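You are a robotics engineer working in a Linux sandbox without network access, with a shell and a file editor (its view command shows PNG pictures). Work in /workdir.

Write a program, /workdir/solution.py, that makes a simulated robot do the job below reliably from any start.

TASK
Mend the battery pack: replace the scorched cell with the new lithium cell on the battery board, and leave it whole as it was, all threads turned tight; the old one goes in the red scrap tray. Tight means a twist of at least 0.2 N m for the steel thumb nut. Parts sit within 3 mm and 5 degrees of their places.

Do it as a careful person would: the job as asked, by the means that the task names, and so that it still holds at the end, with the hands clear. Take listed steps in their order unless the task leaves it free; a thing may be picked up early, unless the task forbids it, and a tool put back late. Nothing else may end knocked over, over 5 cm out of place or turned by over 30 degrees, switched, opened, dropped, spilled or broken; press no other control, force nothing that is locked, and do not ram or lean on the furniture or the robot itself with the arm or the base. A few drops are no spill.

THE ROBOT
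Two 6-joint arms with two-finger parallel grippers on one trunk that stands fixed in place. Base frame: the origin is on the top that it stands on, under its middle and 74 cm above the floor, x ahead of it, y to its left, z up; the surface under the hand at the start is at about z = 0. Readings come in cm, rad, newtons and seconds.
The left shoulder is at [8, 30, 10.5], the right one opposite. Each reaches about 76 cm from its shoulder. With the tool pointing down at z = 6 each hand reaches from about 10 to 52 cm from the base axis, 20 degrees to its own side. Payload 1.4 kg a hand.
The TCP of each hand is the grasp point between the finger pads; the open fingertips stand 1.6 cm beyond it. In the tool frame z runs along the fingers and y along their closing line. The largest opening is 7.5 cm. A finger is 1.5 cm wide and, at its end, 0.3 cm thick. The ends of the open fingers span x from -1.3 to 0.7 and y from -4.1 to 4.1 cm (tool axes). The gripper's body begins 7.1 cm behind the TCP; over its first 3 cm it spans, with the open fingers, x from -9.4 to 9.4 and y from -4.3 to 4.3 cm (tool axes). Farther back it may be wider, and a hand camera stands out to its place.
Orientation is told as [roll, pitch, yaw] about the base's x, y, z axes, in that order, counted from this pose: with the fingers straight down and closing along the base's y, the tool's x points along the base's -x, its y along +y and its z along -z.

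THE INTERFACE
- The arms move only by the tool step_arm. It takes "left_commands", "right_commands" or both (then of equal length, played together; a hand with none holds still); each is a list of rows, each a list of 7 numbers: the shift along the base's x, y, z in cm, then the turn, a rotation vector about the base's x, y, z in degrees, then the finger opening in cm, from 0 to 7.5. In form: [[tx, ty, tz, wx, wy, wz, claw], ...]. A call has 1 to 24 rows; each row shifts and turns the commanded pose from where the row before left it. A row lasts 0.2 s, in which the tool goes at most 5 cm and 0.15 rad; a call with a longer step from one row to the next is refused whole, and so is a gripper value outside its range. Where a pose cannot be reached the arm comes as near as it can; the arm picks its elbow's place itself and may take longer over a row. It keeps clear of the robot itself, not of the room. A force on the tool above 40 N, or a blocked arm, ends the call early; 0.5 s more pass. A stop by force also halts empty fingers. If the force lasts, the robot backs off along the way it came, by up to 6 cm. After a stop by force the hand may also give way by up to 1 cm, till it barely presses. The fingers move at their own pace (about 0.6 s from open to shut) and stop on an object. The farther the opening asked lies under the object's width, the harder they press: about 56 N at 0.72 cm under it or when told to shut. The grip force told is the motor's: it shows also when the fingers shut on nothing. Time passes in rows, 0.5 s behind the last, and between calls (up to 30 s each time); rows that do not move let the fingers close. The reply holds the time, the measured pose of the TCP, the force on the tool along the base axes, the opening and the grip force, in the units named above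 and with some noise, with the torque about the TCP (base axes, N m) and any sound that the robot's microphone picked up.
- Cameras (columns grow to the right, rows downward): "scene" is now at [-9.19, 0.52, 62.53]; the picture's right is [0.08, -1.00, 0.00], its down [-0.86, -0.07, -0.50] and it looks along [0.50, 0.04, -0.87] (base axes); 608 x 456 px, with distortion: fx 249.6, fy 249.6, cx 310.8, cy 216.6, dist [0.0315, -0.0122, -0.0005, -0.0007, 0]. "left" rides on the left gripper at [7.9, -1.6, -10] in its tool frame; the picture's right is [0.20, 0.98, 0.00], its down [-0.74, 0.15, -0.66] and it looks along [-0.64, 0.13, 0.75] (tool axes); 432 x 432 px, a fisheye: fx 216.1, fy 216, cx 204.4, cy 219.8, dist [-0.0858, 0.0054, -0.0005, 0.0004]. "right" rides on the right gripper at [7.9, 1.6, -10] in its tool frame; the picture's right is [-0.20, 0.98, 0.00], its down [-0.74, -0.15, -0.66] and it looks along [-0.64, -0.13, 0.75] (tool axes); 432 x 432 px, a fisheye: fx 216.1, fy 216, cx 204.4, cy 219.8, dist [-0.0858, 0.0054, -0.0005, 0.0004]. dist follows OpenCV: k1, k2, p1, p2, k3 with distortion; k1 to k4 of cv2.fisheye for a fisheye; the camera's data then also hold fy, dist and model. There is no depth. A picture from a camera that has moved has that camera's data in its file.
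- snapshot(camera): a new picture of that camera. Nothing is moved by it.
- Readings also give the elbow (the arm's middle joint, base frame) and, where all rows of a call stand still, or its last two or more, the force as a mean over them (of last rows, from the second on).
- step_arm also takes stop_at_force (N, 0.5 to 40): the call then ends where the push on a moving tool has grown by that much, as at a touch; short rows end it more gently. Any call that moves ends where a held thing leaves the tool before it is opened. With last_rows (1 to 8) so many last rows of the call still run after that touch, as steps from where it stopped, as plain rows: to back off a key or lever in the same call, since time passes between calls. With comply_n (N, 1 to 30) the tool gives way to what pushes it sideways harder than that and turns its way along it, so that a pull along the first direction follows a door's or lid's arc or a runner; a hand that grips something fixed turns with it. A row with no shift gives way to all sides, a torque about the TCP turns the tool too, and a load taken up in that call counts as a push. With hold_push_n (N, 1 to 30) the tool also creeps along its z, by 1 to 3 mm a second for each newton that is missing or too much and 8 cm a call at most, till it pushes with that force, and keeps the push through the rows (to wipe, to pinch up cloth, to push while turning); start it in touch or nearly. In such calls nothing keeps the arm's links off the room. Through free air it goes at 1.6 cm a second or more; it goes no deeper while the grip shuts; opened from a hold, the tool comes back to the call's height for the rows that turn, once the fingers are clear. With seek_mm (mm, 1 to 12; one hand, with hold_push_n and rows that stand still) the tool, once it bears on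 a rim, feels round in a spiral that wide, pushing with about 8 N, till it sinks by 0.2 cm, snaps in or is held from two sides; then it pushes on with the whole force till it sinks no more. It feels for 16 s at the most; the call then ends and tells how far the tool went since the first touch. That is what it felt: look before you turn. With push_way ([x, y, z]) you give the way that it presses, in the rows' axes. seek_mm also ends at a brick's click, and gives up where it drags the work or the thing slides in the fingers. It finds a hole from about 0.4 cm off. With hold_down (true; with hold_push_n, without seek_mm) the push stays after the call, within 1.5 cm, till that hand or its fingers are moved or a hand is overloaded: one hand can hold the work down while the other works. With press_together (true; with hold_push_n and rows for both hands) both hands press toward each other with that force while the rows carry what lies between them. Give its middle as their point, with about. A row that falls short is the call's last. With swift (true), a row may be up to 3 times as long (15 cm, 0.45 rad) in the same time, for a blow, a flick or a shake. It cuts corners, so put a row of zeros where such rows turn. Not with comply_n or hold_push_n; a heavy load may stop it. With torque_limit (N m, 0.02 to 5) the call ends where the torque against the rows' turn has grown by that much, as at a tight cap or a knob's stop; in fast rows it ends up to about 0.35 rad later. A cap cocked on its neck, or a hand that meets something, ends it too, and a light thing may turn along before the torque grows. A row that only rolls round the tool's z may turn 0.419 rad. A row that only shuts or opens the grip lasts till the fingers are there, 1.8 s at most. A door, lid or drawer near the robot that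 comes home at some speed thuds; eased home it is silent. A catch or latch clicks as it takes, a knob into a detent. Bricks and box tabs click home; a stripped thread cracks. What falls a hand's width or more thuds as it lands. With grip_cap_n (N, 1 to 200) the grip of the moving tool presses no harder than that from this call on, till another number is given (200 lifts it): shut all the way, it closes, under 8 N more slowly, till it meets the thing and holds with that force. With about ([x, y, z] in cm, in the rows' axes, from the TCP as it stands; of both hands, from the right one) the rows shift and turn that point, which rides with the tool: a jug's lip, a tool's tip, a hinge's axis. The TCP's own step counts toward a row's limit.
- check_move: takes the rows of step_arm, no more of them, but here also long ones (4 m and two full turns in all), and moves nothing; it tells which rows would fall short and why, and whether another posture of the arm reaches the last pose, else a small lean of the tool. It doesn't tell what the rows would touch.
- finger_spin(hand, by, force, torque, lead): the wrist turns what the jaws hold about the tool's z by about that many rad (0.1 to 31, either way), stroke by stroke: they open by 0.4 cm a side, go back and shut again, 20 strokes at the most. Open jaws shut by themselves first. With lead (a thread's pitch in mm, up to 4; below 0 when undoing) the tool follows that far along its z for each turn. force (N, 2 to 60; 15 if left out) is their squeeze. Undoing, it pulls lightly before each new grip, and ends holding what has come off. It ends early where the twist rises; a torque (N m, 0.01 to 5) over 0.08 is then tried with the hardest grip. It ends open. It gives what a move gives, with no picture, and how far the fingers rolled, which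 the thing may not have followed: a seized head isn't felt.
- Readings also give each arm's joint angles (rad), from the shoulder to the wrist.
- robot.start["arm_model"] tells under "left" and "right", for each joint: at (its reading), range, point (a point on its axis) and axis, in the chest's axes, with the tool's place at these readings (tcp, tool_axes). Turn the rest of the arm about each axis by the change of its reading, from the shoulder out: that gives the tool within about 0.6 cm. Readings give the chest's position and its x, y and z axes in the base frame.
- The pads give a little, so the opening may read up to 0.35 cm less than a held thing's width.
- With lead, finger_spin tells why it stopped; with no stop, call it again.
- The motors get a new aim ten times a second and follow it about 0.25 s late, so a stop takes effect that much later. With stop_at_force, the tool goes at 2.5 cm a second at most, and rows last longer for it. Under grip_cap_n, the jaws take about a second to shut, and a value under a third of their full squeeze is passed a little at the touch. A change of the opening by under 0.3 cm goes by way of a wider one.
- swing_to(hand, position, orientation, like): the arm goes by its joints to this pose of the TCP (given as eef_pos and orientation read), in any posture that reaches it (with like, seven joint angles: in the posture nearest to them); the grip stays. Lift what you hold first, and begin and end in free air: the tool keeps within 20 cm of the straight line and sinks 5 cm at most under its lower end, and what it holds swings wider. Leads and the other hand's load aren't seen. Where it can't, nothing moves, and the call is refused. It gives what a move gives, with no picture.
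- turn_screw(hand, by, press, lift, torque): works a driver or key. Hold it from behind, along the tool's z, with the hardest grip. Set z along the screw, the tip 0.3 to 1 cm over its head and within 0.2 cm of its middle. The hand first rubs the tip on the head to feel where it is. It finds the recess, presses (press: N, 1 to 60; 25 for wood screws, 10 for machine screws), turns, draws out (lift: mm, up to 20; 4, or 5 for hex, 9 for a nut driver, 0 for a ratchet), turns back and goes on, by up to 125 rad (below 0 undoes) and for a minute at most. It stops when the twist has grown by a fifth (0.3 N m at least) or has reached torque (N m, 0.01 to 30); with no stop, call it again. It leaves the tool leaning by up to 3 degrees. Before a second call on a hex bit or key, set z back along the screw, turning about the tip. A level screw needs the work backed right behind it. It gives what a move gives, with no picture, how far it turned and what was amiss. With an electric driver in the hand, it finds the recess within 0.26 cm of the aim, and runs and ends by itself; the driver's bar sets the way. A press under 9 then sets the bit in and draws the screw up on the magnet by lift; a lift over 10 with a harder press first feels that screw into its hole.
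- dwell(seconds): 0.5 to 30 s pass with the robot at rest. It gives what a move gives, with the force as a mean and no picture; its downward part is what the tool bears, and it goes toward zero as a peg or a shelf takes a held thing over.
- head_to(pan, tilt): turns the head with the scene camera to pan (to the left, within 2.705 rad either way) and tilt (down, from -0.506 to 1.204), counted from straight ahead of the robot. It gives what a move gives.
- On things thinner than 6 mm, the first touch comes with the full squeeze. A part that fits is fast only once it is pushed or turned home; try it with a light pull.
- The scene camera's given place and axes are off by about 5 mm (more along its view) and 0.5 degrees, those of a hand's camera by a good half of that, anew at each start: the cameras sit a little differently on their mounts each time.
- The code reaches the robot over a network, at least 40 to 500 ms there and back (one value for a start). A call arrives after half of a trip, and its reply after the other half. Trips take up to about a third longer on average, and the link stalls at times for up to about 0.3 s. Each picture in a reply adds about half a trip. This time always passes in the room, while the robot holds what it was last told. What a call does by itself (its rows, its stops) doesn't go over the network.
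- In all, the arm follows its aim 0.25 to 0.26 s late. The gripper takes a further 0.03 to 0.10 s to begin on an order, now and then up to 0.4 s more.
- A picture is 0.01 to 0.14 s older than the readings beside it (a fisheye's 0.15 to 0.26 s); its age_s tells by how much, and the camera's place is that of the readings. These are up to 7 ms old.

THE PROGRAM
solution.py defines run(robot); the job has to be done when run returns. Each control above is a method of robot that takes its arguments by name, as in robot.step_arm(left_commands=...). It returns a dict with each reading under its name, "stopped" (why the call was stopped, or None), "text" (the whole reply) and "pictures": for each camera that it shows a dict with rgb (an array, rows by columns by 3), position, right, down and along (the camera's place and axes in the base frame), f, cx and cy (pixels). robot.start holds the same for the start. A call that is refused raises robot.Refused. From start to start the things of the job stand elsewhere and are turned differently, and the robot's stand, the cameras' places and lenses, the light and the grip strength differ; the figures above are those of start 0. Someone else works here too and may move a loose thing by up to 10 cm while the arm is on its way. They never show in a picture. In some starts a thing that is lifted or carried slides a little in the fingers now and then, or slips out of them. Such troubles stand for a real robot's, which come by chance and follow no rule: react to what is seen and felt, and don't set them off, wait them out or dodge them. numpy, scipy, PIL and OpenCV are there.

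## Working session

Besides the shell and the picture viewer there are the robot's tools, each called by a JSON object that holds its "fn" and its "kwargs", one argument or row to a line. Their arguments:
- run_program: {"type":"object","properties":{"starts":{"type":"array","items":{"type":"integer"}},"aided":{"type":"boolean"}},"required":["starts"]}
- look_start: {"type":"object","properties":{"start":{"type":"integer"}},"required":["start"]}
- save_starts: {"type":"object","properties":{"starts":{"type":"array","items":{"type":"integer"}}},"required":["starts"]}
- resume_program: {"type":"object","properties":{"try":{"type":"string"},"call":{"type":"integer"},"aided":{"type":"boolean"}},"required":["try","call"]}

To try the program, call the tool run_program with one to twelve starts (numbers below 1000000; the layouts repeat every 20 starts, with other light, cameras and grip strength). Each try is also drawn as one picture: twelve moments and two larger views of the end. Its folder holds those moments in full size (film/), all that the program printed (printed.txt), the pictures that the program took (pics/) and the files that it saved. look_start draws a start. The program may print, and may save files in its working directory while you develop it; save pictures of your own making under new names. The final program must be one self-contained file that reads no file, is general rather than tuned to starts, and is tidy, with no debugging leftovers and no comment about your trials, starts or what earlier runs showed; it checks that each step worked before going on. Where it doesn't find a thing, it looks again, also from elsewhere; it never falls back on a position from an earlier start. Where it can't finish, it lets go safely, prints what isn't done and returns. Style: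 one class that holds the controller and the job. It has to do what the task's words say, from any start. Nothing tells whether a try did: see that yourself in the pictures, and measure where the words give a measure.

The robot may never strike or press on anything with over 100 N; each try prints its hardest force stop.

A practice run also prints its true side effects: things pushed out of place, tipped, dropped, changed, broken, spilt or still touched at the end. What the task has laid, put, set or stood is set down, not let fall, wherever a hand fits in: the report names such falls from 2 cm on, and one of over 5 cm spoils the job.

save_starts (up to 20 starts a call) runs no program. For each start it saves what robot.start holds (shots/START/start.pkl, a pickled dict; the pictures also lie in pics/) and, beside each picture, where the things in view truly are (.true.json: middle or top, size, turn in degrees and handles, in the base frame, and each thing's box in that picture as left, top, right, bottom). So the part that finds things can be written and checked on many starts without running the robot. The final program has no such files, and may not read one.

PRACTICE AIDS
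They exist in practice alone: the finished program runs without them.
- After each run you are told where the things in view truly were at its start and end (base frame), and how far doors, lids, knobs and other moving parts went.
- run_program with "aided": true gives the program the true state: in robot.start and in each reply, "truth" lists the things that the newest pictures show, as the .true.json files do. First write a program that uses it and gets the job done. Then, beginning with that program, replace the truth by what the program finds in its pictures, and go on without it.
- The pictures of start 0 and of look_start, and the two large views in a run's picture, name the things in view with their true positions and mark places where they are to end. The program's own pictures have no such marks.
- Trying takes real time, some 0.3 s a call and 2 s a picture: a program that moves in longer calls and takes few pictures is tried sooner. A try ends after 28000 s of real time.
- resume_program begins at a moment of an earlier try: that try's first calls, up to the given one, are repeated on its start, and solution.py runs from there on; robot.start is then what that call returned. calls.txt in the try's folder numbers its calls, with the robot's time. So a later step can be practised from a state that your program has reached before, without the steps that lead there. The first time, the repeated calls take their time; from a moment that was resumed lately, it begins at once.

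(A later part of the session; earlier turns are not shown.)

View /workdir/v/m.png

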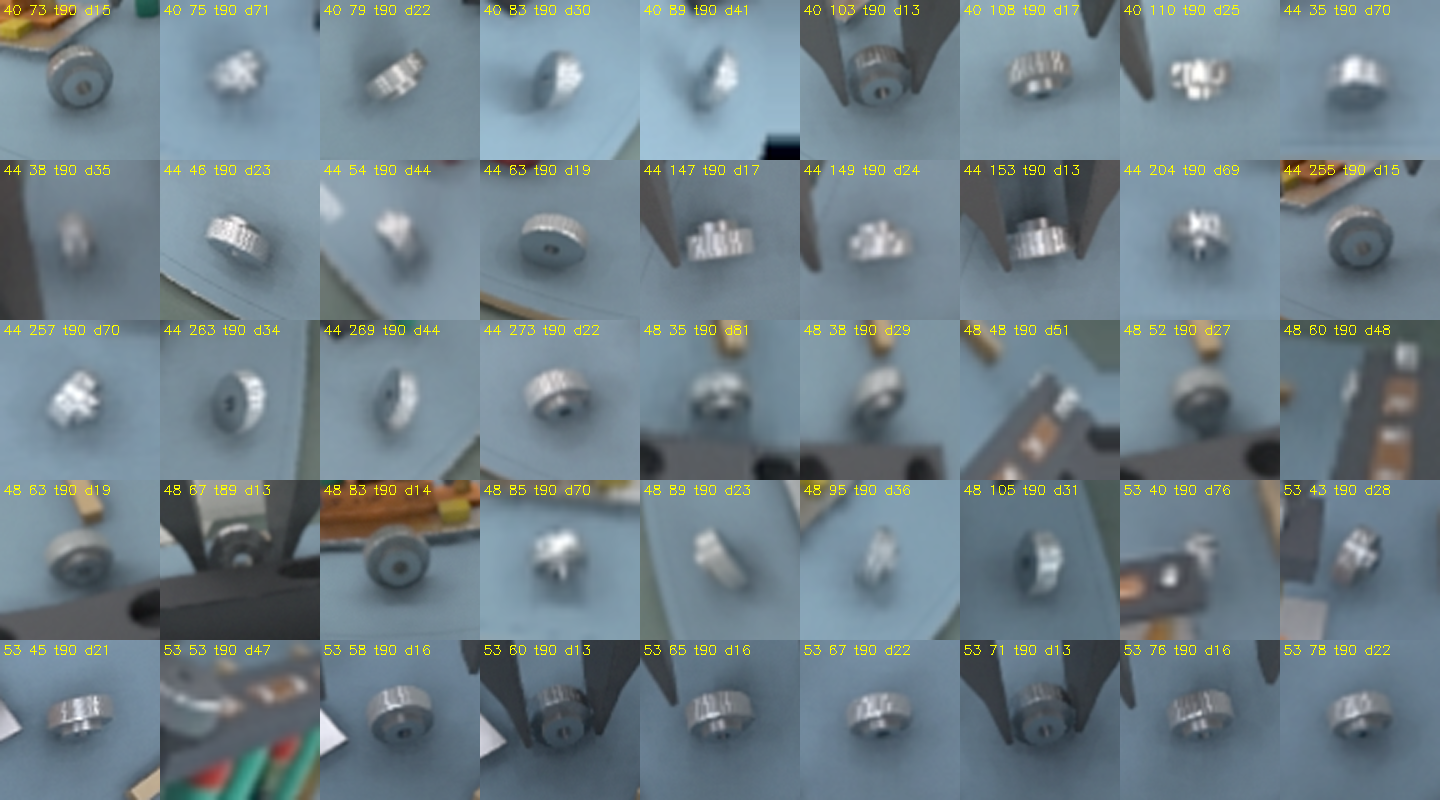

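```bash
cd /workdir; ls; ls dev; wc -l dev/sol.py; sed -n 1,420p dev/sol.py
```

```text
__pycache__
ctx.sh
dev
kin.py
m.sh
mont.py
pics
runs
shots
show.sh
solution.py
start0
sum.sh
v
zoom.py
__pycache__
ba.py
cam.py
dev.py
drift.py
e1.py
e10.py
e2.py
e3.py
e4.py
e5.py
e6.py
e7.py
e8.py
e9.py
ed.py
fing.pkl
fing.py
holds.py
kerr.py
ld.py
mv.py
off.py
old
plog.py
poses.pkl
poses2.pkl
slips.py
sol.py
sol_024.py
sol_026.py
stiff.py
stub_full.py
stub_sab.py
t1.py
t10.py
t11.py
t12.py
t13.py
t14.py
t15.py
t16.py
t17.py
t18.py
t19.py
t2.py
t20.py
t21.py
t22.py
t23.py
t24.py
t25.py
t26.py
t27.py
t28.py
t29.py
t3.py
t30.py
t31.py
t32.py
t33.py
t34.py
t35.py
t36.py
t37.py
t38.py
t39.py
t4.py
t40.py
t41.py
t42.py
t43.py
t5.py
t6.py
t7.py
t8.py
t9.py
tb.py
vis.py
1531 dev/sol.py
from types import SimpleNamespace as Record

import cv2
import numpy as np
from numpy.linalg import inv, norm
from scipy.spatial.transform import Rotation
from scipy.special import expit

# Lengths are in cm. The board frame has its origin on the desk under the middle of the pack,
# x away from the robot and y along the row of cells. A pose is a 4 x 4 matrix.
MAT_TOP = 1.0
MAT = ((-12, -36, 0), (18, 36, MAT_TOP))
PLATE = ((-4.2, -9.5, 1), (4.2, 9.5, 1.55))
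BASE = ((-1.56, -8, 1.6), (1.56, 8, 2.15))
SOCKETS = ((-1.5, -5.1, 2.2), (1.5, 5.1, 3.4))
PLUG = ((-3.35, -6.77, 1.55), (-1.85, -5.23, 2.4))
STAND = ((-2.63, -26.62, 1), (.63, -17.38, 2.6))
RESTS = (((6.5, -16, 1), (11.5, -15, 2)), ((6.5, -25, 1), (11.5, -24, 2)))
LEAFLET = ((23, -26, 0), (44, 26, 26))
POST_Y, POST_TOP, STUD_TOP = 6.8, 8.7, 10.5
SLOT_Y, SLOT_FLOOR, SLOT_RIM = (3.6, 1.2, -1.2, -3.6), 2.2, 3.4
POSTS = [((-.5, y - .5, 2.4), (.5, y + .5, POST_TOP)) for y in (POST_Y, -POST_Y)]
STUDS = [((-.3, y - .3, POST_TOP), (.3, y + .3, STUD_TOP)) for y in (POST_Y, -POST_Y)]
BAR_TOP, THREAD_TURNS, THREAD_PITCH = 9.7, 6, .1
STRIPS = [((-.41, a, .5), (.41, b, .56)) for a, b in ((-5.65, -2.98), (-1.81, 1.81), (2.98, 5.65))]    # on the bar
NUB, BAND = .15, 1.85    # a cell's plus button, and where its red band begins
DISC, HUB = .9, .85      # the thickness of a nut's knurled disc, and the radius of the hub beneath it
TRAY_FLOOR = 1.4
CLEAR = 12.5    # what moves across the board stays above this height

# Outline of one finger in the tool frame, with y counted from its pad.
FINGER_TIP = 1.65
FINGER_OUTER = ((.58, .385, 1.29), (.66, .755, -1.18), (.71, 1.627, -3.41))
FINGER_INNER = ((-1.2, .1, 1.29), (-2.13, .1, .09), (-3.09, .1, -1.41), (-4.41, .1, -3.41))
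TOOL_DOWN = np.diag([-1., 1., -1.])
JOINTS = [0, 1, 3, 4, 5, 6]
TIP = np.array([-.2, 0, FINGER_TIP])
PAD = TIP - [0, 0, .6]
PLAY = np.array([.006, .016, .016, .012, .010, .010])    # joint lag from friction, rad
LEVER = np.array([33., 30., 33., 19., 17., 8.])          # tool travel for a joint's rad
STIFFNESS = np.array([80., 80., 80., 10., 10., 10.])     # N m for a joint's rad
SPIN_LEAN = np.radians(9.3)                              # at this lean the wrist stands over the fingertips
STROKE, NUT_CLAW = 3.4, 4.4
ALL_YAWS = np.arange(-np.pi, np.pi, np.pi / 12)
ACROSS = np.array([-np.pi / 2, np.pi / 2])               # yaws at which the fingers close across the row of cells
AROUND = [(0, 0), (0, 0), (0, 1), (0, -1), (1, 0), (-1, 0), (0, 2), (0, -2), (1, 1), (-1, -1), (1, -1), (-1, 1)]
TWIST = .38                                              # N m at the wrist for a tight nut, friction included
HOLD_DOWN = 9                                            # N that keep the pack from turning along with a nut

# Colour classes; a negative one stands for all other colours.
ANY, BLUE, ORANGE, YELLOW, DARK, RED, GREEN, WRAP, CHARRED, MOTTLED, STEEL = range(11)

# Kinds of things: half sizes, the colour class inside their edges and the step of a search for them; the leans and
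# the depth of the fingers on them, and how far they may turn in the grip. One that is round about z has rims (radius,
# z), a waist where it is gripped when it has toppled, and tilts at which it can be set down. A cell's z points to plus.
NUT = Record(half=np.array([1.3, 1.3, .7]), colour=ANY, step=.35, leans=(SPIN_LEAN,), depth=1.15, skew=.07,
             round=True, rims=((1.3, .7), (1.3, .7 - DISC), (HUB, -.7)), waist=.25, tilts=(0, .3, 1.85))
CELL = Record(half=np.array([.9, .9, 3.25]), colour=WRAP, step=.5, leans=(.4, .25, .1), depth=2., skew=.25,
              round=True, rims=((.9, 3.25), (.9, -3.25)), waist=1.6, tilts=(0, np.pi / 2))
BAR = Record(half=np.array([1.3, 8.2, .5]), colour=ANY, step=.5, leans=(.25, .1), depth=.75, skew=.25, round=False)
TRAY = Record(half=np.array([4.5, 6., 1.4]), colour=RED, step=1., round=False)
TRAY_PARTS = (((-4.5, -6, -1.4), (4.5, 6, -1)), ((-4.5, -6, -1), (-4, 6, 1.4)), ((4, -6, -1), (4.5, 6, 1.4)),
              ((-4, -6, -1), (4, -5.5, 1.4)), ((-4, 5.5, -1), (4, 6, 1.4)))
SPARE_LEANS = (-.1, -.3, .45, .65, -.55)    # for things that lie close to others
RIGHTING_LEANS = (-.6, .72)                 # the gripper's body comes near the floor at these


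def pose(R=None, p=(0, 0, 0)):
    T = np.eye(4)
    if R is not None:
        T[:3, :3] = R[:3, :3]
    T[:3, 3] = p
    return T


def shift(x=0., y=0., z=0.):
    return pose(p=(x, y, z))


def turn(v):
    return cv2.Rodrigues(np.array(v, float))[0]


def rotvec(R):
    return Rotation.from_matrix(R[:3, :3]).as_rotvec()


def apply(T, points):
    return np.asarray(points, float) @ T[:3, :3].T + T[:3, 3]


def spread_over(poses, points):
    return np.einsum('nij,kj->nki', poses[:, :3, :3], points) + poses[:, None, :3, 3]


def unit(v):
    return v / (norm(v, axis=-1, keepdims=True) + 1e-12)


def gap(A, B):
    """The shift and the turn that lead from pose B to pose A."""
    return np.r_[A[:3, 3] - B[:3, 3], rotvec(A[:3, :3] @ B[:3, :3].T)]


def moved(T, step):
    return pose(turn(step[3:]) @ T[:3, :3], T[:3, 3] + step[:3])


def nudge(x, pivot=(0, 0, 0)):
    """A small shift x[:3] and a turn x[3:6] about the pivot."""
    R = turn(x[3:6])
    return pose(R, np.add(x[:3], pivot) - R @ pivot)


def spin(yaw):
    return pose(turn([0, 0, yaw]))


def tilted(angle):
    return pose(turn([0, angle, 0]))


def lattice(*axes):
    return np.stack(np.meshgrid(*axes, indexing='ij'), -1).reshape(-1, len(axes)).astype(float)


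def tool_pose(p, yaw=0., lean=0.):
    """Fingers down at p, turned by yaw and leant about their closing line."""
    return pose(turn([0, 0, yaw]) @ turn([0, -lean, 0]) @ TOOL_DOWN, p)


def camera_pose(pic):
    u, _, vt = np.linalg.svd(np.array([pic['right'], pic['down'], pic['along']]).T)
    return pose(u @ vt, pic['position'])


def project(pic, points):
    x, y, z = np.moveaxis(points, -1, 0)
    k = pic['dist']
    if pic['model'] == 'fisheye':
        r = np.hypot(x, y) + 1e-12
        angle = np.minimum(np.arctan2(r, z), 1.8)
        scale = angle * np.polyval([*k[3::-1], 1], angle ** 2) / r
        u, v = x * scale, y * scale
    else:
        a, b = x / np.maximum(z, 1e-3), y / np.maximum(z, 1e-3)
        r2 = np.minimum(a * a + b * b, 3)
        scale = 1 + r2 * (k[0] + r2 * (k[1] + r2 * k[4]))
        u = a * scale + 2 * k[2] * a * b + k[3] * (r2 + 2 * a * a)
        v = b * scale + 2 * k[3] * a * b + k[2] * (r2 + 2 * b * b)
    return np.stack([pic['f'] * u + pic['cx'], pic['fy'] * v + pic['cy']], -1)


def sample(image, pixels):
    flat = np.clip(pixels, -9, 9999).reshape(-1, 2).astype(np.float32)
    grid = np.pad(flat, ((0, 256 - len(flat) % 256), (0, 0))).reshape(-1, 256, 2)
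    values = cv2.remap(image, grid, None, cv2.INTER_LINEAR).reshape(-1, *image.shape[2:])
    return values[:len(flat)].reshape(pixels.shape[:-1] + image.shape[2:])


# An outline is an array with one row for each point: place, tangent, outward way, colour class.
def line(a, b, outward, colour, step):
    a, b = np.asarray(a, float), np.asarray(b, float)
    n = max(1, int(norm(b - a) / step))
    points = a + (np.arange(n)[:, None] + .5) / n * (b - a)
    return np.hstack([points, np.tile([*unit(b - a), *outward, colour], (n, 1))])


def arc(radius, z, colour, n, middle=0., span=2 * np.pi, y=0.):
    angle = middle + span * ((np.arange(n) + .5) / n - .5)
    c, s, zero = np.cos(angle), np.sin(angle), np.zeros(n)
    return np.stack([radius * c, y + radius * s, zero + z, -s, c, zero, c, s, zero, zero + colour], 1)


def box_outline(box, eye, colour, step):
    """The silhouette of a box from eye or, with no eye, the rim of its top."""
    low, high = np.array(box, float)
    rows = []
    for i, j, k in ((0, 1, 2), (1, 0, 2), (2, 0, 1)):
        for sj, sk in ((-1, -1), (-1, 1), (1, -1), (1, 1)):
            outward = np.zeros(3)
            outward[j], outward[k] = sj, sk
            a = np.where(outward > 0, high, low)
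            b = a.copy()
            a[i], b[i] = low[i] + .15, high[i] - .15
            if eye is None:
                wanted, outward[2] = i != 2 and sk > 0, 0
            else:
                wanted = (sj * (eye[j] - a[j]) > 0) != (sk * (eye[k] - a[k]) > 0)
            if wanted and b[i] > a[i]:
                rows.append(line(a, b, outward, colour, step))
    return np.vstack(rows)


def cylinder_outline(radius, half, eye, colour):
    """The silhouette of a cylinder about z from eye."""
    facing = np.arctan2(eye[1], eye[0])
    side = np.arccos(min(1, radius / (norm(eye[:2]) + 1e-9)))
    rows = []
    for z in (half, -half):
        if eye[2] / z > 1:
            rows.append(arc(radius, z, colour, 16, facing + np.pi, 2 * (np.pi - side) - .2))
        elif side > .2:
            rows.append(arc(radius, z, colour, 14, facing, 2 * side - .3))
            rows[-1][:, 8] = np.sign(z)
    for angle in (facing - side, facing + side) if side > .2 else ():
        way = np.array([np.cos(angle), np.sin(angle), 0])
        rows.append(line(radius * way - [0, 0, half - .1], radius * way + [0, 0, half - .1], way, colour, .25))
    return np.vstack(rows)


def outline_of(thing, eye):
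    """The edges that a thing shows to eye, both in its own frame."""
    kind, colour, facing = thing.kind, thing.colour, np.arctan2(eye[1], eye[0])
    radius, _, half = kind.half
    if kind is CELL:
        rows = [carried(shift(z=-NUB / 2), cylinder_outline(radius, half - NUB / 2, eye + [0, 0, NUB / 2], colour))]
        if thing.seat is None and norm(eye[:2]) > 3:
            rows.append(arc(radius, BAND, ANY, 12, facing, 2.2))
            rows[-1][:, 6:9] = 0, 0, 1
    elif kind is NUT:
        rows = [carried(shift(z=half - DISC / 2), cylinder_outline(radius, DISC / 2, eye, colour))]
        if eye[2] > 2:
            rows += [arc(.3, half, ANY, 12), arc(radius, half, ANY, 10, facing, 2.)]
        elif eye[2] < -2:
            rows += [arc(.3, -half, ANY, 12), arc(HUB, -half, ANY, 16), arc(radius, half - DISC, ANY, 10, facing, 2.)]
    else:
        rows = [box_outline((-kind.half, kind.half), eye, colour, .3)]
        if kind is TRAY:    # it narrows toward its foot
            rows[0][:, :2] *= 1 - .035 * (half - rows[0][:, 2:3])
        elif eye[2] > 2:
            rows += [box_outline(strip, None, ORANGE, .2) for strip in STRIPS]
            rows += [arc(.4, half, ANY, 12, y=y) for y in (POST_Y, -POST_Y) if thing.seat is None]
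    return np.vstack(rows)


def marks_of(thing):
    """Groups of points on and around a thing, each with the colour class that it should show. A cell faces along x."""
    kind = thing.kind
    x, y, z = kind.half
    if kind is CELL:
        parts = ([((-2, -.5, 1), GREEN)] if thing.colour == WRAP else
                 [((-2.7, 1.3), MOTTLED), ((-1.2, -.5, .2), CHARRED)])
        return [*[(lattice([.8], [-.4, .4], heights), colour) for heights, colour in parts],
                (lattice([.8], [-.4, .4], [2.2, 2.7]), RED), (lattice([0], [-1.6, 1.6], [-2, 0, 1.3]), -parts[0][1])]
    if kind is NUT:
        return [(arc(.9, kind.waist, ANY, 8)[:, :3], STEEL)]
    around = box_outline((-kind.half - [1, 1, 0], kind.half + [1, 1, -z]), None, ANY, 2.5)[:, :3]
    if kind is BAR:
        return [(lattice([-.85, .85], np.linspace(-7.6, 7.6, 7), [z]), DARK), (around, -DARK),
                (lattice([0], [-4.9, -3.7, -1, 1, 3.7, 4.9], [z]), -DARK)]
    return [(box_outline((.9 * -kind.half, .9 * kind.half), None, ANY, 2.5)[:, :3], RED), (around, -WRAP)]


def carried(T, outline):
    return np.hstack([apply(T, outline[:, :3]), outline[:, 3:6] @ T[:3, :3].T, outline[:, 6:9] @ T[:3, :3].T,
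                      outline[:, 9:]])


def hidden(points, eye, box):
    """Which points lie in the box, or behind it as seen from eye."""
    way, ends = eye - points + 1e-9, []
    for margin in (.12, -.04):
        a, b = (np.array(box[0]) - margin - points) / way, (np.array(box[1]) + margin - points) / way
        ends += [np.minimum(a, b).max(-1), np.maximum(a, b).min(-1)]
    near, far, inner_near, inner_far = ends
    return (near < 1) & ((near < far) & (near > 0) | (inner_near < inner_far) & (inner_far > 0))


def hull(width):
    """Points on the gripper in the tool frame."""
    fingers = [lattice(np.linspace(back, .7, 3 - int(back / 1.5)),
                       [-width / 2 - thick, -width / 2, width / 2, width / 2 + thick], [z])
               for z, back, thick in ((FINGER_TIP, -1, .35), (0, -2.2, .6), (-1.5, -3.1, .9), (-3.2, -4.4, 1.7),
                                      (-4.2, -8.5, 2.2), (-5.4, -9.4, 2.7))]
    return np.vstack([*fingers, lattice(np.linspace(-9.4, 1, 8), np.linspace(-4.3, 4.3, 7), [-7.1]),
                      lattice([3.5, 6, 8, 10], [-3, -1, 1, 3], [-7.6])])


def corners(kind, step=99.):
    return lattice(*[np.linspace(-h, h, 2 + int(2 * h / step)) for h in kind.half])


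def height(kind, T):
    """How high the middle of a thing at pose T is over the floor on which it rests."""
    if kind.round:
        return max(np.hypot(*T[2, :2]) * radius - T[2, 2] * z for radius, z in kind.rims)
    return abs(T[2, :3]) @ kind.half


def lies(kind, T):
    """Whether a round thing is on its side."""
    return kind.round and abs(T[2, 2]) < .8


def toppled(kind, T):
    return kind.round and T[2, 2] < .8


def faced(poses, eye):
    """Poses of a round thing, turned about its z till its x points toward eye."""
    poses, axis = poses.copy(), poses[..., :3, 2]
    side = unit(np.cross(axis, eye - poses[..., :3, 3]))
    poses[..., :3, 0], poses[..., :3, 1] = np.cross(side, axis), side
    return poses


def yaw_of(T):
    """The turn of a pose's y axis about the upright."""
    return np.arctan2(-T[0, 1], T[1, 1])


def lean_of(T):
    return np.arctan2(-T[2, 0], -T[2, 2])


def wrapped(angle):
    return (angle + np.pi) % (2 * np.pi) - np.pi


class PackMender:
    """Sees, moves and mends. A step that does not work out raises RuntimeError."""

    def __init__(self, robot):
        self.robot = robot
        self.board = None
        self.hands = [self.make_hand(name, side) for name, side in (('left', 1), ('right', -1))]
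        self.pack = self.pack_place = np.eye(4)
        self.things = []
        self.bar = self.add('contact bar', BAR, shift(z=BAR_TOP - BAR.half[2]))
        self.nuts = [self.add(f'{side} nut', NUT, shift(0, y, BAR_TOP + NUT.half[2]))
                     for side, y in (('right', -POST_Y), ('left', POST_Y))]
        self.cells = [self.add('cell', CELL, shift(0, y, SLOT_FLOOR + CELL.half[2])) for y in SLOT_Y]
        self.new, self.tray = self.add('new cell', CELL), self.add('scrap tray', TRAY)
        self.old = None
        self.take(robot.start)

    def add(self, name, kind, seat=None):
        """A thing has a pose T on the board (None while unknown) and, while it sits on the pack, a seat there."""
        thing = Record(name=name, kind=kind, colour=kind.colour, seat=seat, place=seat, T=seat, turns=0.)
        self.things.append(thing)
        return thing

    # ---------------------------------------------------------------- pictures

    def make_view(self, pic, T):
        """Colour maps of a picture, balanced on the mat. T leads from the board to the camera."""
        rgb = pic['rgb'].astype(np.float32)
        log = np.log(cv2.GaussianBlur(rgb, (0, 0), .8) + 6)
        free = np.zeros(rgb.shape[:2], np.float32)
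        free[3:-3, 3:-3] = 1
        if pic['model'] == 'fisheye':
            rows, columns = np.indices(free.shape)
            free *= np.hypot(columns - pic['cx'], rows - pic['cy']) < .97 * pic['f']
        grid = project(pic, apply(T, [(x, y, MAT_TOP) for x in range(-10, 17, 2) for y in range(-34, 35, 2)]))
        tones = sample(log, grid)[sample(free, grid) > .9]
        if len(tones) < 10:
            tones = log[free > 0]
        tones = tones[tones[:, 1] >= np.percentile(tones[:, 1], 30)]
        blueness = tones[:, 2] - tones[:, 0]
        mat = np.median(tones[blueness >= np.median(blueness)], 0)
        r, g, b = np.moveaxis(log - mat, 2, 0)
        blue = expit((.17 - np.hypot(b - r, 1.5 * (b - g))) / .03) * expit((g + .75) / .1)
        red = expit((r - g - .48) / .06) * expit((b - g + .16 + .3 * (r - g)) / .04)
        green = expit((g - r - .2) / .06) * expit((g - b - .13) / .03)
        maps = {BLUE: blue, RED: red, GREEN: green,
                WRAP: np.maximum(red, green), CHARRED: expit((-g - .8) / .1), DARK: expit((-g - .4) / .1),
                MOTTLED: expit((g - b - .27) / .03) * expit((1.05 - r + g) / .08),
                ORANGE: expit((r - b - .85) / .08) * expit((r - g - .48) / .05),
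                YELLOW: expit((g - b - .55) / .08) * expit((.45 - r + g) / .05),
                STEEL: expit((.15 - np.hypot(r - g - .2, b - g + .11)) / .025) * expit((g + .85) / .07)}
        maps.update({-colour: 1 - member for colour, member in maps.items()})
        balanced = cv2.GaussianBlur(rgb, (0, 0), .6) * (100 / np.exp(mat))
        return Record(pic=pic, T=T, rgb=balanced, maps=maps, free=free, lens=free)

    def find_edges(self, view, outline, reach, free):
        """For each point of an outline (camera frame) the nearest fitting edge, within reach pixels."""
        points = outline[:, :3]
        at = project(view.pic, points)
        along = unit(project(view.pic, points + .02 * outline[:, 3:6]) - at)
        outward = project(view.pic, points + .02 * outline[:, 6:9]) - at
        across = along[:, ::-1] * [1, -1]
        across *= np.sign((outward * across).sum(1))[:, None]
        steps = np.arange(-reach - 2, reach + 2.1, .5)
        scan = at[:, None] + steps[:, None] * across[:, None]
        colour = sum(sample(view.rgb, scan + d * along[:, None]) for d in (-1, 0, 1)) / 3
        slope = norm(colour[:, 5:-3] - colour[:, 3:-5], axis=2)
        fitting = np.ones_like(slope)
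        for kind in set(outline[:, 9].astype(int)) - {ANY}:
            member = sample(view.maps[kind], scan[outline[:, 9] == kind])
            fitting[outline[:, 9] == kind] = member[:, :-8] - member[:, 8:]
        peak = np.zeros(slope.shape, bool)
        peak[:, 1:-1] = (slope[:, 1:-1] >= slope[:, :-2]) & (slope[:, 1:-1] > slope[:, 2:])
        score = fitting * np.sqrt(slope) / (1 + (steps[4:-4] / reach) ** 2 / 2)
        score *= peak & (fitting > .3) & (slope > 3)
        i, j = np.arange(len(points)), np.clip(score.argmax(1), 1, score.shape[1] - 2)
        a, b, c = slope[i, j - 1], slope[i, j], slope[i, j + 1]
        offset = steps[4:-4][j] + np.clip(.25 * (a - c) / (a - 2 * b + c - 1e-6), -.25, .25)
        seen = sample(free, at) > .9
        return at + offset[:, None] * across, across, seen & (score.max(1) > 0), seen

    def align(self, view, place, outlines, spread, reaches, free=None):
        """Fits unknowns x, each within about its spread, so that outlines lie on the picture's edges.

        place(x) gives a pose (body to camera) for each body, outlines one function of the eye for each."""
        spread = np.array(spread, float)
        loose, x = np.flatnonzero(spread), np.zeros(len(spread))

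        def miss(x):
            points = np.vstack([apply(T, part[:, :3]) for T, part in zip(place(x), parts)])
            return ((project(view.pic, points[found]) - hit[found]) * across[found]).sum(1)

        for reach in reaches:
            parts = [outline(inv(T)[:3, 3]) for T, outline in zip(place(x), outlines)]
            rows = np.vstack([carried(T, part) for T, part in zip(place(x), parts)])
            hit, across, found, seen = self.find_edges(view, rows, reach, view.free if free is None else free)
            for scale in (reach / 2, reach / 3, reach / 5, reach / 5):
                e = miss(x)
                J = np.stack([(miss(x + 1e-4 * np.eye(len(x))[k]) - e) / 1e-4 for k in loose], 1)
                weight = 1 / (1 + (e / scale) ** 2) / (2 * scale) ** 2
```

```bash
cd /workdir; sed -n 420,800p dev/sol.py
```

```text
                weight = 1 / (1 + (e / scale) ** 2) / (2 * scale) ** 2
                H = J.T @ (J * weight[:, None]) + np.diag(spread[loose] ** -2)
                x[loose] -= np.linalg.solve(H, J.T @ (weight * e) + x[loose] / spread[loose] ** 2)
        e, doubt, good = miss(x), np.zeros(len(x)), found.copy()
        doubt[loose], good[found] = np.sqrt(np.diag(inv(H))), abs(e) < .8
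        cuts = np.cumsum([len(part) for part in parts])[:-1]
        return Record(T=place(x)[0], poses=place(x), x=x, doubt=doubt, good=good.sum(),
                      share=good.sum() / max(1, seen.sum()),
                      each=[(g.sum(), s.sum()) for g, s in zip(np.split(good, cuts), np.split(seen, cuts))])

    def solids(self, *but):
        """The pose and the box of everything known on the mat."""
        solids = [(np.eye(4), box) for box in (STAND, *RESTS, LEAFLET)]
        solids += [(self.pack, box) for box in (PLATE, SOCKETS, PLUG, *POSTS, *STUDS)]
        for thing in self.things:
            if thing.T is not None and all(thing is not other for other in but):
                boxes = TRAY_PARTS if thing.kind is TRAY else [(-thing.kind.half, thing.kind.half)]
                solids += [(thing.T, box) for box in boxes]
        return solids

    def in_sight(self, points, eye, *but):
        """Which points no known thing hides from eye."""
        keep = np.ones(points.shape[:-1], bool)
        for frame, box in self.solids(*but):
            keep &= ~hidden(apply(inv(frame), points), apply(inv(frame), eye), box)
        return keep

    def unhidden(self, T, rows, eye, *but):
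        return rows[self.in_sight(apply(T, rows[:, :3]), apply(T, eye), *but)]

    def thing_outline(self, thing, T, eye):
        return self.unhidden(T, outline_of(thing, eye), eye, thing)

    def board_outline(self, eye):
        rows = [box_outline(MAT, None, BLUE, 1.)] + [box_outline(box, eye, -BLUE, .5) for box in (STAND, *RESTS)]
        return self.unhidden(np.eye(4), np.vstack(rows), eye)

    def pack_outline(self, eye):
        base = box_outline(BASE, eye, ORANGE, .35)
        base = base[(abs(base[:, 1]) > 5.3) | (base[:, 2] < BASE[0][2] + .01)]
        rows = np.vstack([box_outline(PLATE, None, -BLUE, .4), base, box_outline(PLUG, eye, YELLOW, .3)])
        seated = [carried(thing.seat, self.thing_outline(thing, thing.T, apply(inv(thing.seat), eye)))
                  for thing in self.things if thing.seat is not None]
        return np.vstack([self.unhidden(self.pack, rows, eye), *seated])

    def locate(self, view, guess, spread, reaches, pivot):
        """Fits the camera's pose over the board and the pack's place on it."""
        def place(x):
            T = guess @ nudge(x, pivot)
            return T, T @ self.pack @ nudge(x[6:])
        return self.align(view, place, (self.board_outline, self.pack_outline),
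                          [*spread, .25, .25, 0, 0, 0, .025], reaches)

    def finger_outline(self, width):
        rows = []
        for side in (-1, 1):
            for corners, outward, step in ((FINGER_OUTER, side, .2), (FINGER_INNER, -side, .25)):
                corners = (np.array(corners) + [0, width / 2, 0]) * [1, side, 1]
                rows += [line(a, b, (0, outward, 0), ANY, step) for a, b in zip(corners, corners[1:])]
            a, b = np.array([(.58, width / 2 + y, FINGER_TIP) for y in (.14, .22)]) * [1, side, 1]
            rows.append(line(a, b, (0, 0, 1), ANY, .02))
        return np.vstack(rows)

    def mask_gripper(self, view, hand):
        """Takes the hand's own fingers and body out of the picture's free area."""
        mask = np.zeros(view.free.shape, np.uint8)
        finger = np.array([(.6, 0, FINGER_TIP), (.6, .33, FINGER_TIP), (-1, 0, FINGER_TIP), (-1, .33, FINGER_TIP),
                           *FINGER_OUTER, *FINGER_INNER, (.8, 0, -6.5), (.8, 2.7, -5), (.8, 2.7, -7), (-6, 0, -7)])
        parts = [(part + [0, hand.width / 2, 0]) * [1, side, 1]
                 for part in (finger[[0, 1, 2, 3, 4, 5, 7, 8, 9]], finger[[5, 6, 8, 9, 10, 11, 12, 13, 14]])
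                 for side in (-1, 1)]
        parts += [np.array([(x, y + dy, z) for x in (-5, 1) for dy in (0, 2.5) for z in (-5.3, -14)])
                  for y in (-5, -2.5, 0, 2.5)]
        for part in parts:
            pixels = project(view.pic, apply(hand.mount, part))
            cv2.fillConvexPoly(mask, cv2.convexHull(np.round(pixels).astype(np.int32)), 1)
        view.free = view.lens * (1 - cv2.dilate(mask, np.ones((7, 7), np.uint8)))

    def blue_score(self, view, poses, rim):
        """How well the mat's blue ends at a rim, for each of these poses of it before the camera."""
        points = np.vstack([rim[:, :3] - .9 * rim[:, 6:9], rim[:, :3] + .9 * rim[:, 6:9]])
        blue = cv2.GaussianBlur(view.maps[BLUE], (0, 0), 1.5)
        pixels = project(view.pic, spread_over(poses, points))
        inner, outer = np.split(sample(blue, pixels), 2, axis=1)
        seen = np.minimum(*np.split(sample(view.free, pixels), 2, axis=1))
        return ((inner - outer) * seen * np.sign(rim[:, 9])).sum(1)

    def board_score(self, view, poses):
        plate = carried(self.pack, box_outline(PLATE, None, -BLUE, .8))
        rim = np.vstack([box_outline(MAT, None, BLUE, 1.5), plate, box_outline(STAND, None, -BLUE, .8)])
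        return self.blue_score(view, poses, rim)

    def find_board(self, pic):
        """The board's pose in the base frame from a picture of the scene camera, or None."""
        eye = inv(camera_pose(pic))
        view = self.make_view(pic, eye @ shift(30, 0))
        best = np.array([32., 0., 0.])
        for span, step in (((16, 24, .3), (1.5, 1.5, .1)), ((1.5, 1.5, .08), (.5, .5, .02))):
            grid = np.stack(np.meshgrid(*[np.arange(-a, a + 1e-6, b) for a, b in zip(span, step)]), -1)
            grid = best + grid.reshape(-1, 3)
            poses = np.array([eye @ pose(turn([0, 0, yaw]), (x, y, 0)) for x, y, yaw in grid])
            pick = self.board_score(view, poses).argmax()
            best = grid[pick]
        view = self.make_view(pic, poses[pick])
        fit = self.locate(view, view.T, [2, 2, 1, .015, .015, .1], (5, 3, 2, 1.5), (0, 0, 0))
        if fit.good < 90 or fit.share < .35:
            return None
        found = inv(eye) @ fit.T
        return pose(turn([0, 0, rotvec(found)[2]]), [*found[:2, 3], 0])

    def look(self, hand, touching=False):
        """Takes a picture with the hand's camera and learns from it where the hand truly is."""
        pic = self.robot.snapshot(camera=hand.name)['pictures'][hand.name]
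        view = self.make_view(pic, hand.mount @ inv(self.where(hand)))
        self.mask_gripper(view, hand)
        self.carry(hand)
        tcp = self.where(hand)[:3, 3]
        fit = None
        if hand.sights:
            fit = self.locate(view, view.T, [.5] * 3 + [.03] * 3, (7, 4, 2, 1.5), tcp)
        if fit is None or fit.share < .6:
            steps = np.radians(np.arange(-8, 8.1, 1.6))
            poses = np.array([view.T @ nudge([0, 0, 0, *angles], tcp) for angles in lattice(steps, steps, steps)])
            best = poses[self.board_score(view, poses).argmax()]
            wide = self.locate(view, best, [1.] * 3 + [.05] * 3, (12, 8, 5, 3, 2, 1.5), tcp)
            if fit is None or wide.good > fit.good:
                fit = wide
        view.located = fit.good >= 50 and fit.share >= .5 and fit.doubt[:3].max() < .35
        view.shows_pack = view.located and fit.each[1][0] > max(50, .45 * fit.each[1][1])
        if view.located:
            view.T = fit.T
            if view.shows_pack:
                self.pack = inv(fit.T) @ fit.poses[1]
            if not touching:
                self.learn(hand, inv(fit.T) @ hand.mount)
            self.carry(hand)
        view.tool = inv(view.T) @ hand.mount
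        return view

    def carry(self, hand):
        """Moves the poses of things along with the hand and the pack."""
        if hand.load is not None:
            hand.load.T = self.where(hand) @ hand.grip
        for thing in self.things:
            if thing.seat is not None:
                thing.T = self.pack @ thing.seat

    def calibrate(self, hand):
        """Finds how the camera sits on the hand from the open fingers in its picture."""
        view = self.look(hand)
        fit = self.align(view, lambda x: [hand.mount @ nudge(x, inv(hand.mount)[:3, 3])],
                         [lambda eye: self.finger_outline(hand.width)], [.4] * 3 + [.005] * 3,
                         (12, 7, 4, 2, 1.5), view.lens)
        if not view.located or fit.share < .7:
            return False
        hand.mount, hand.sights = fit.T, []
        self.learn(hand, inv(view.T) @ hand.mount)
        return True

    # ---------------------------------------------------------------- the arms

    def make_hand(self, name, side):
        start = self.robot.start
        model = start['arm_model'][name]
        chest = pose(np.array(start['chest axes']).T, start['chest position'])
        hand = Record(name=name, side=side, zero=np.array(model['at'])[JOINTS], limits=np.array(model['range'])[JOINTS],
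                      points=apply(chest, model['point'])[JOINTS],
                      axes=unit(np.array(model['axis'])[JOINTS] @ chest[:3, :3].T),
                      tool=chest @ pose(turn(rotvec(np.array(model['tool_axes']).T)), model['tcp']),
                      errors=np.zeros(9), sights=[], sag=np.zeros(6), play=PLAY.copy(), load=None, grip=None,
                      first_grip=None, claw=7.5, away=False)
        hand.q = hand.aim = hand.zero.copy()
        hand.command = self.read_pose(start, name)
        hand.mount = inv(camera_pose(start['pictures'][name])) @ hand.command
        return hand

    def read_pose(self, reply, name):
        R = Rotation.from_euler('xyz', reply[name + '_orientation']).as_matrix()
        return pose(R @ TOOL_DOWN, reply[name + '_eef_pos'])

    def chain(self, hand, q):
        """The tool's pose in the base frame at these joint angles, and its Jacobian."""
        T, axes, points = np.eye(4), [], []
        for axis, point, angle in zip(hand.axes, hand.points, q - hand.zero):
            axes.append(T[:3, :3] @ axis)
            points.append(apply(T, point))
            R = turn(axis * angle)
            T = T @ pose(R, point - R @ point)
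        T = T @ hand.tool
        return T, np.hstack([np.cross(axes, T[:3, 3] - points), axes]).T

    def model(self, hand, q, exact=True):
        """The tool's true pose in the board frame at these joint readings, and its Jacobian."""
        T, J = self.chain(hand, q + hand.errors[:6])
        to_board = inv(self.board)
        T = shift(*hand.errors[6:]) @ to_board @ T
        if exact and hand.sights:
            age = np.arange(len(hand.sights))[::-1]
            far = (((hand.sight_q - q) * [1, 1, 1, 1, 1, .4]) ** 2).sum(1)
            weight = 1 / (far + .004 * (1 + np.minimum(age, 8))) ** 2
            T = moved(T, weight @ hand.rests / (weight.sum() + 1 / .2 ** 2))
        return T, np.kron(np.eye(2), to_board[:3, :3]) @ J

    def where(self, hand):
        return self.model(hand, hand.q)[0]

    def learn(self, hand, true):
        """Fits the joints' offsets and the arm's place to all sights; the rest belongs to the last one."""
        hand.sights.append((hand.q.copy(), true))
        weight = 1 / np.array([.15] * 3 + [.008] * 3)
        prior = 1 / np.array([.035] * 6 + [1., 1., .3])
        for _ in range(2):
            A, b = [np.diag(prior)], [-prior * hand.errors]
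            for q, seen in hand.sights:
                T, J = self.model(hand, q, exact=False)
                A.append(np.hstack([J, np.eye(6)[:, :3]]) * weight[:, None])
                b.append(gap(seen, T) * weight)
            hand.errors = hand.errors + np.linalg.lstsq(np.vstack(A), np.concatenate(b), rcond=None)[0]
        hand.sight_q = np.array([q for q, _ in hand.sights])
        hand.rests = np.array([gap(seen, self.model(hand, q, exact=False)[0]) for q, seen in hand.sights])
        self.carry(hand)

    def offset(self, hand, p):
        """The level way from the arm's upright axis to p."""
        return (p - apply(inv(self.board), hand.points[0]))[..., :2]

    def bearing(self, hand, p):
        return np.arctan2(*self.offset(hand, p)[::-1])

    def reaches(self, hand, goal):
        q = self.solve(hand, goal)
        off = gap(goal, self.model(hand, q)[0])
        return norm(off[:3]) < .1 and norm(off[3:]) < .02 and abs(hand.limits.T - q).min() > .06

    def passes(self, hand, goal):
        """Whether the arm gets down to the goal, and a little nearer to its base, without meeting the robot."""
        inward = shift(*-unit(self.offset(hand, goal[:3, 3])), -.3)
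        path = [self.solve(hand, T) for T in (self.raised(hand, goal), goal, inward @ goal)]
        poses = [hand.command] + [self.chain(hand, q)[0] for q in [(hand.q + path[0]) / 2, *path]]
        steps = [gap(b, a) for a, b in zip(poses, poses[1:])]
        rows = [[*step[:3].tolist(), *np.degrees(step[3:]).tolist(), hand.claw] for step in steps]
        return "robot's body" not in self.robot.check_move(**{hand.name + '_commands': rows})['text']

    def solve(self, hand, goal, q=None, wrist=False):
        """Joint readings that bring the tool to the goal's place, and as near to its turn as they can."""
        low, high = hand.limits[:, 0] + .03, hand.limits[:, 1] - .03
        if q is None:
            bearing, q = self.bearing(hand, goal[:3, 3]), hand.zero.copy()
            q[0] = (bearing + yaw_of(self.board)) * np.sign(hand.axes[0, 2])
            q[5] = wrapped(yaw_of(goal) - bearing) * np.sign(hand.axes[5, 2])
        q = np.clip(q, low, high)
        weight = np.array([1., 1., not wrist, 2., 2., 2.])
        for _ in range(40):
            T, J = self.model(hand, q)
            A, e = J * weight[:, None], gap(goal, T) * weight
            loose = np.array([True, not wrist, not wrist, True, True, True])
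            for _ in range(3):
                step = np.zeros(6)
                step[loose] = np.linalg.solve(A[:, loose].T @ A[:, loose] + .02 * np.eye(loose.sum()),
                                              A[:, loose].T @ e)
                stuck = ((q >= high) & (step > 0)) | ((q <= low) & (step < 0))
                if not stuck.any():
                    break
                loose &= ~stuck
            q = np.clip(q + step * min(1, .4 / (abs(step).max() + 1e-9)), low, high)
            if abs(step).max() < 1e-4:
                break
        return q

    def take(self, reply):
        """Keeps the readings of a reply."""
        for hand in self.hands:
            if hand.name + '_eef_pos' in reply:
                hand.q = self.joints_for(hand, self.read_pose(reply, hand.name),
                                         np.array(reply[hand.name + '_joint angles'])[JOINTS])
                hand.width = reply[hand.name + '_gripper_width']
                hand.squeeze = reply[hand.name + '_grip_force']
                hand.force = np.array(reply[hand.name + '_contact_force'])
                hand.moment = np.array(reply[hand.name + '_moment'])
        return reply

    def joints_for(self, hand, T, q):
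        """The joint readings near q at which the tool's pose reads T."""
        for _ in range(3):
            now, J = self.chain(hand, q)
            q = q + np.linalg.lstsq(J, gap(T, now), rcond=1e-4)[0]
        return q

    def play(self, hand, aims, claw=None, **options):
        """Sends the motors through these joint aims, one row each. Returns whether nothing stopped them."""
        if claw is not None:
            hand.claw = claw
        low, high = hand.limits[:, 0] + .005, hand.limits[:, 1] - .005
        poses = [hand.command] + [self.chain(hand, np.clip(q, low, high))[0] for q in aims]
        rows = []
        for a, b in zip(poses, poses[1:]):
            step = gap(b, a)
            n = int(max(norm(step[:3]) / 4.5, norm(step[3:]) / .148)) + 1
            rows += [[*(step[:3] / n).tolist(), *np.degrees(step[3:] / n).tolist(), hand.claw]] * n
        hand.command, hand.aim, done = poses[-1], aims[-1], True
        for first in range(0, len(rows), 24):
            reply = self.take(self.robot.step_arm(**{hand.name + '_commands': rows[first:first + 24]}, **options))
            if reply['stopped'] or 'out of reach' in reply['text']:
                self.take(self.robot.dwell(seconds=.6))
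                hand.aim, hand.sag, done = hand.q.copy(), np.zeros(6), False
                hand.aim[5] -= self.chain(hand, hand.q)[1][3:, 5] @ hand.moment / STIFFNESS[5]
                hand.command = self.chain(hand, hand.aim)[0]
                break
        thing = hand.load
        if thing is not None and hand.width < 2 * thing.kind.half[0] - .5:
            hand.load, thing.T = None, None
            raise RuntimeError(f'the {thing.name} slipped out of the fingers')
        return done

    def rest(self, hand, claw=None, rows=1, **options):
        """Lets the joints stay where they are, free of strain, while the fingers move."""
        self.play(hand, [hand.q + hand.sag] * rows, claw, **options)

    def preload(self, hand, q, push):
        """How far the aims must lie off the joints for the tool to bear down with push newtons."""
        lead = -push * self.chain(hand, q)[1][2] / 100 / STIFFNESS
        return lead + np.sign(lead) * hand.play * [0, 1, 1, 0, 0, 0]

    def follow(self, hand, path, claw=None, still=2, push=None, **options):
        """Follows a path of joint angles, each aim ahead by the lag that friction will cause.

        In free air (no push) it learns that lag; else it bears down with push newtons."""
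        aims, before, way = [], hand.q, np.zeros(6)
        for q in path:
            now = np.sign(q - before) * (abs(q - before) * LEVER > .04)
            way, before = np.where(now == 0, way, now), np.where(now == 0, before, q)
            aims.append(q + hand.sag + way * hand.play + self.preload(hand, q, push or 0))
        done = self.play(hand, aims + aims[-1:] * still, claw, **options)
        if done and still and push is None and norm(hand.force) < 7:
            miss = np.clip(path[-1] - hand.q, -.016, .016)
            hand.sag = np.clip(hand.sag + .45 * miss, -.08, .08)
            hand.play = np.clip(hand.play + .12 * way * miss, .5 * PLAY, 1.8 * PLAY)
        return done

    def path(self, hand, goal, pace, start):
        """Joint angles along the straight line to the goal, pace cm apart."""
        end = self.solve(hand, goal)
        a, b = self.model(hand, start)[0], self.model(hand, end)[0]
        step = gap(b, a)
        n = int(max(norm(step[:3]) / pace, norm(step[3:]) / .12, abs(end - start).max() / .15)) + 1
        path = []
        for s in np.arange(1, n) / n:
            q = start + s * (end - start)
            path.append(self.solve(hand, pose(self.model(hand, q)[0], a[:3, 3] + s * step[:3]), q))
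        return path + [end]

    def move(self, hand, *goals, pace=3., claw=None, still=2, push=None):
        """Moves along straight lines through the goals."""
        path = []
        for goal in goals:
            path += self.path(hand, goal, pace, path[-1] if path else hand.q)
        off = gap(goals[-1], self.model(hand, path[-1])[0])
        if norm(off[:3]) > 1. or norm(off[3:]) > .6:
            raise RuntimeError(f'a pose is out of reach for the {hand.name} arm')
        if not self.follow(hand, path, claw, still, push):
            raise RuntimeError(f'the {hand.name} arm was stopped on its way')

    def press(self, hand, force):
        """Bears down or, below zero, pulls upward. Tells how far the hand rose."""
        before = self.where(hand)
        self.follow(hand, [hand.q], still=3, push=force)
        return self.where(hand)[2, 3] - before[2, 3]

    def trim(self, hand, point, goal, within=.045, tries=8, yaw=None):
        """Brings a point of the tool to the goal with shoulder and wrist alone; returns what is left."""
        lead = np.zeros(6)
        for n in range(tries + 1):
            T, J = self.model(hand, hand.q)
            arm = T[:3, :3] @ point
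            J = np.vstack([J[:3] + np.cross(J[3:].T, arm).T, J[5]])
            off = np.r_[goal - T[:3, 3] - arm, 0 if yaw is None else wrapped(yaw - yaw_of(T))]
            used = np.array([True, True, abs(off[2]) > 3 * within, yaw is not None])
            want, joints = np.zeros(6), np.array([3, 4, 1, 5])[used]
            want[joints] = np.linalg.solve(J[used][:, joints], off[used])
            want *= abs(want) * LEVER > within
            if n == tries or not want.any() or norm(hand.force) > 8:
```

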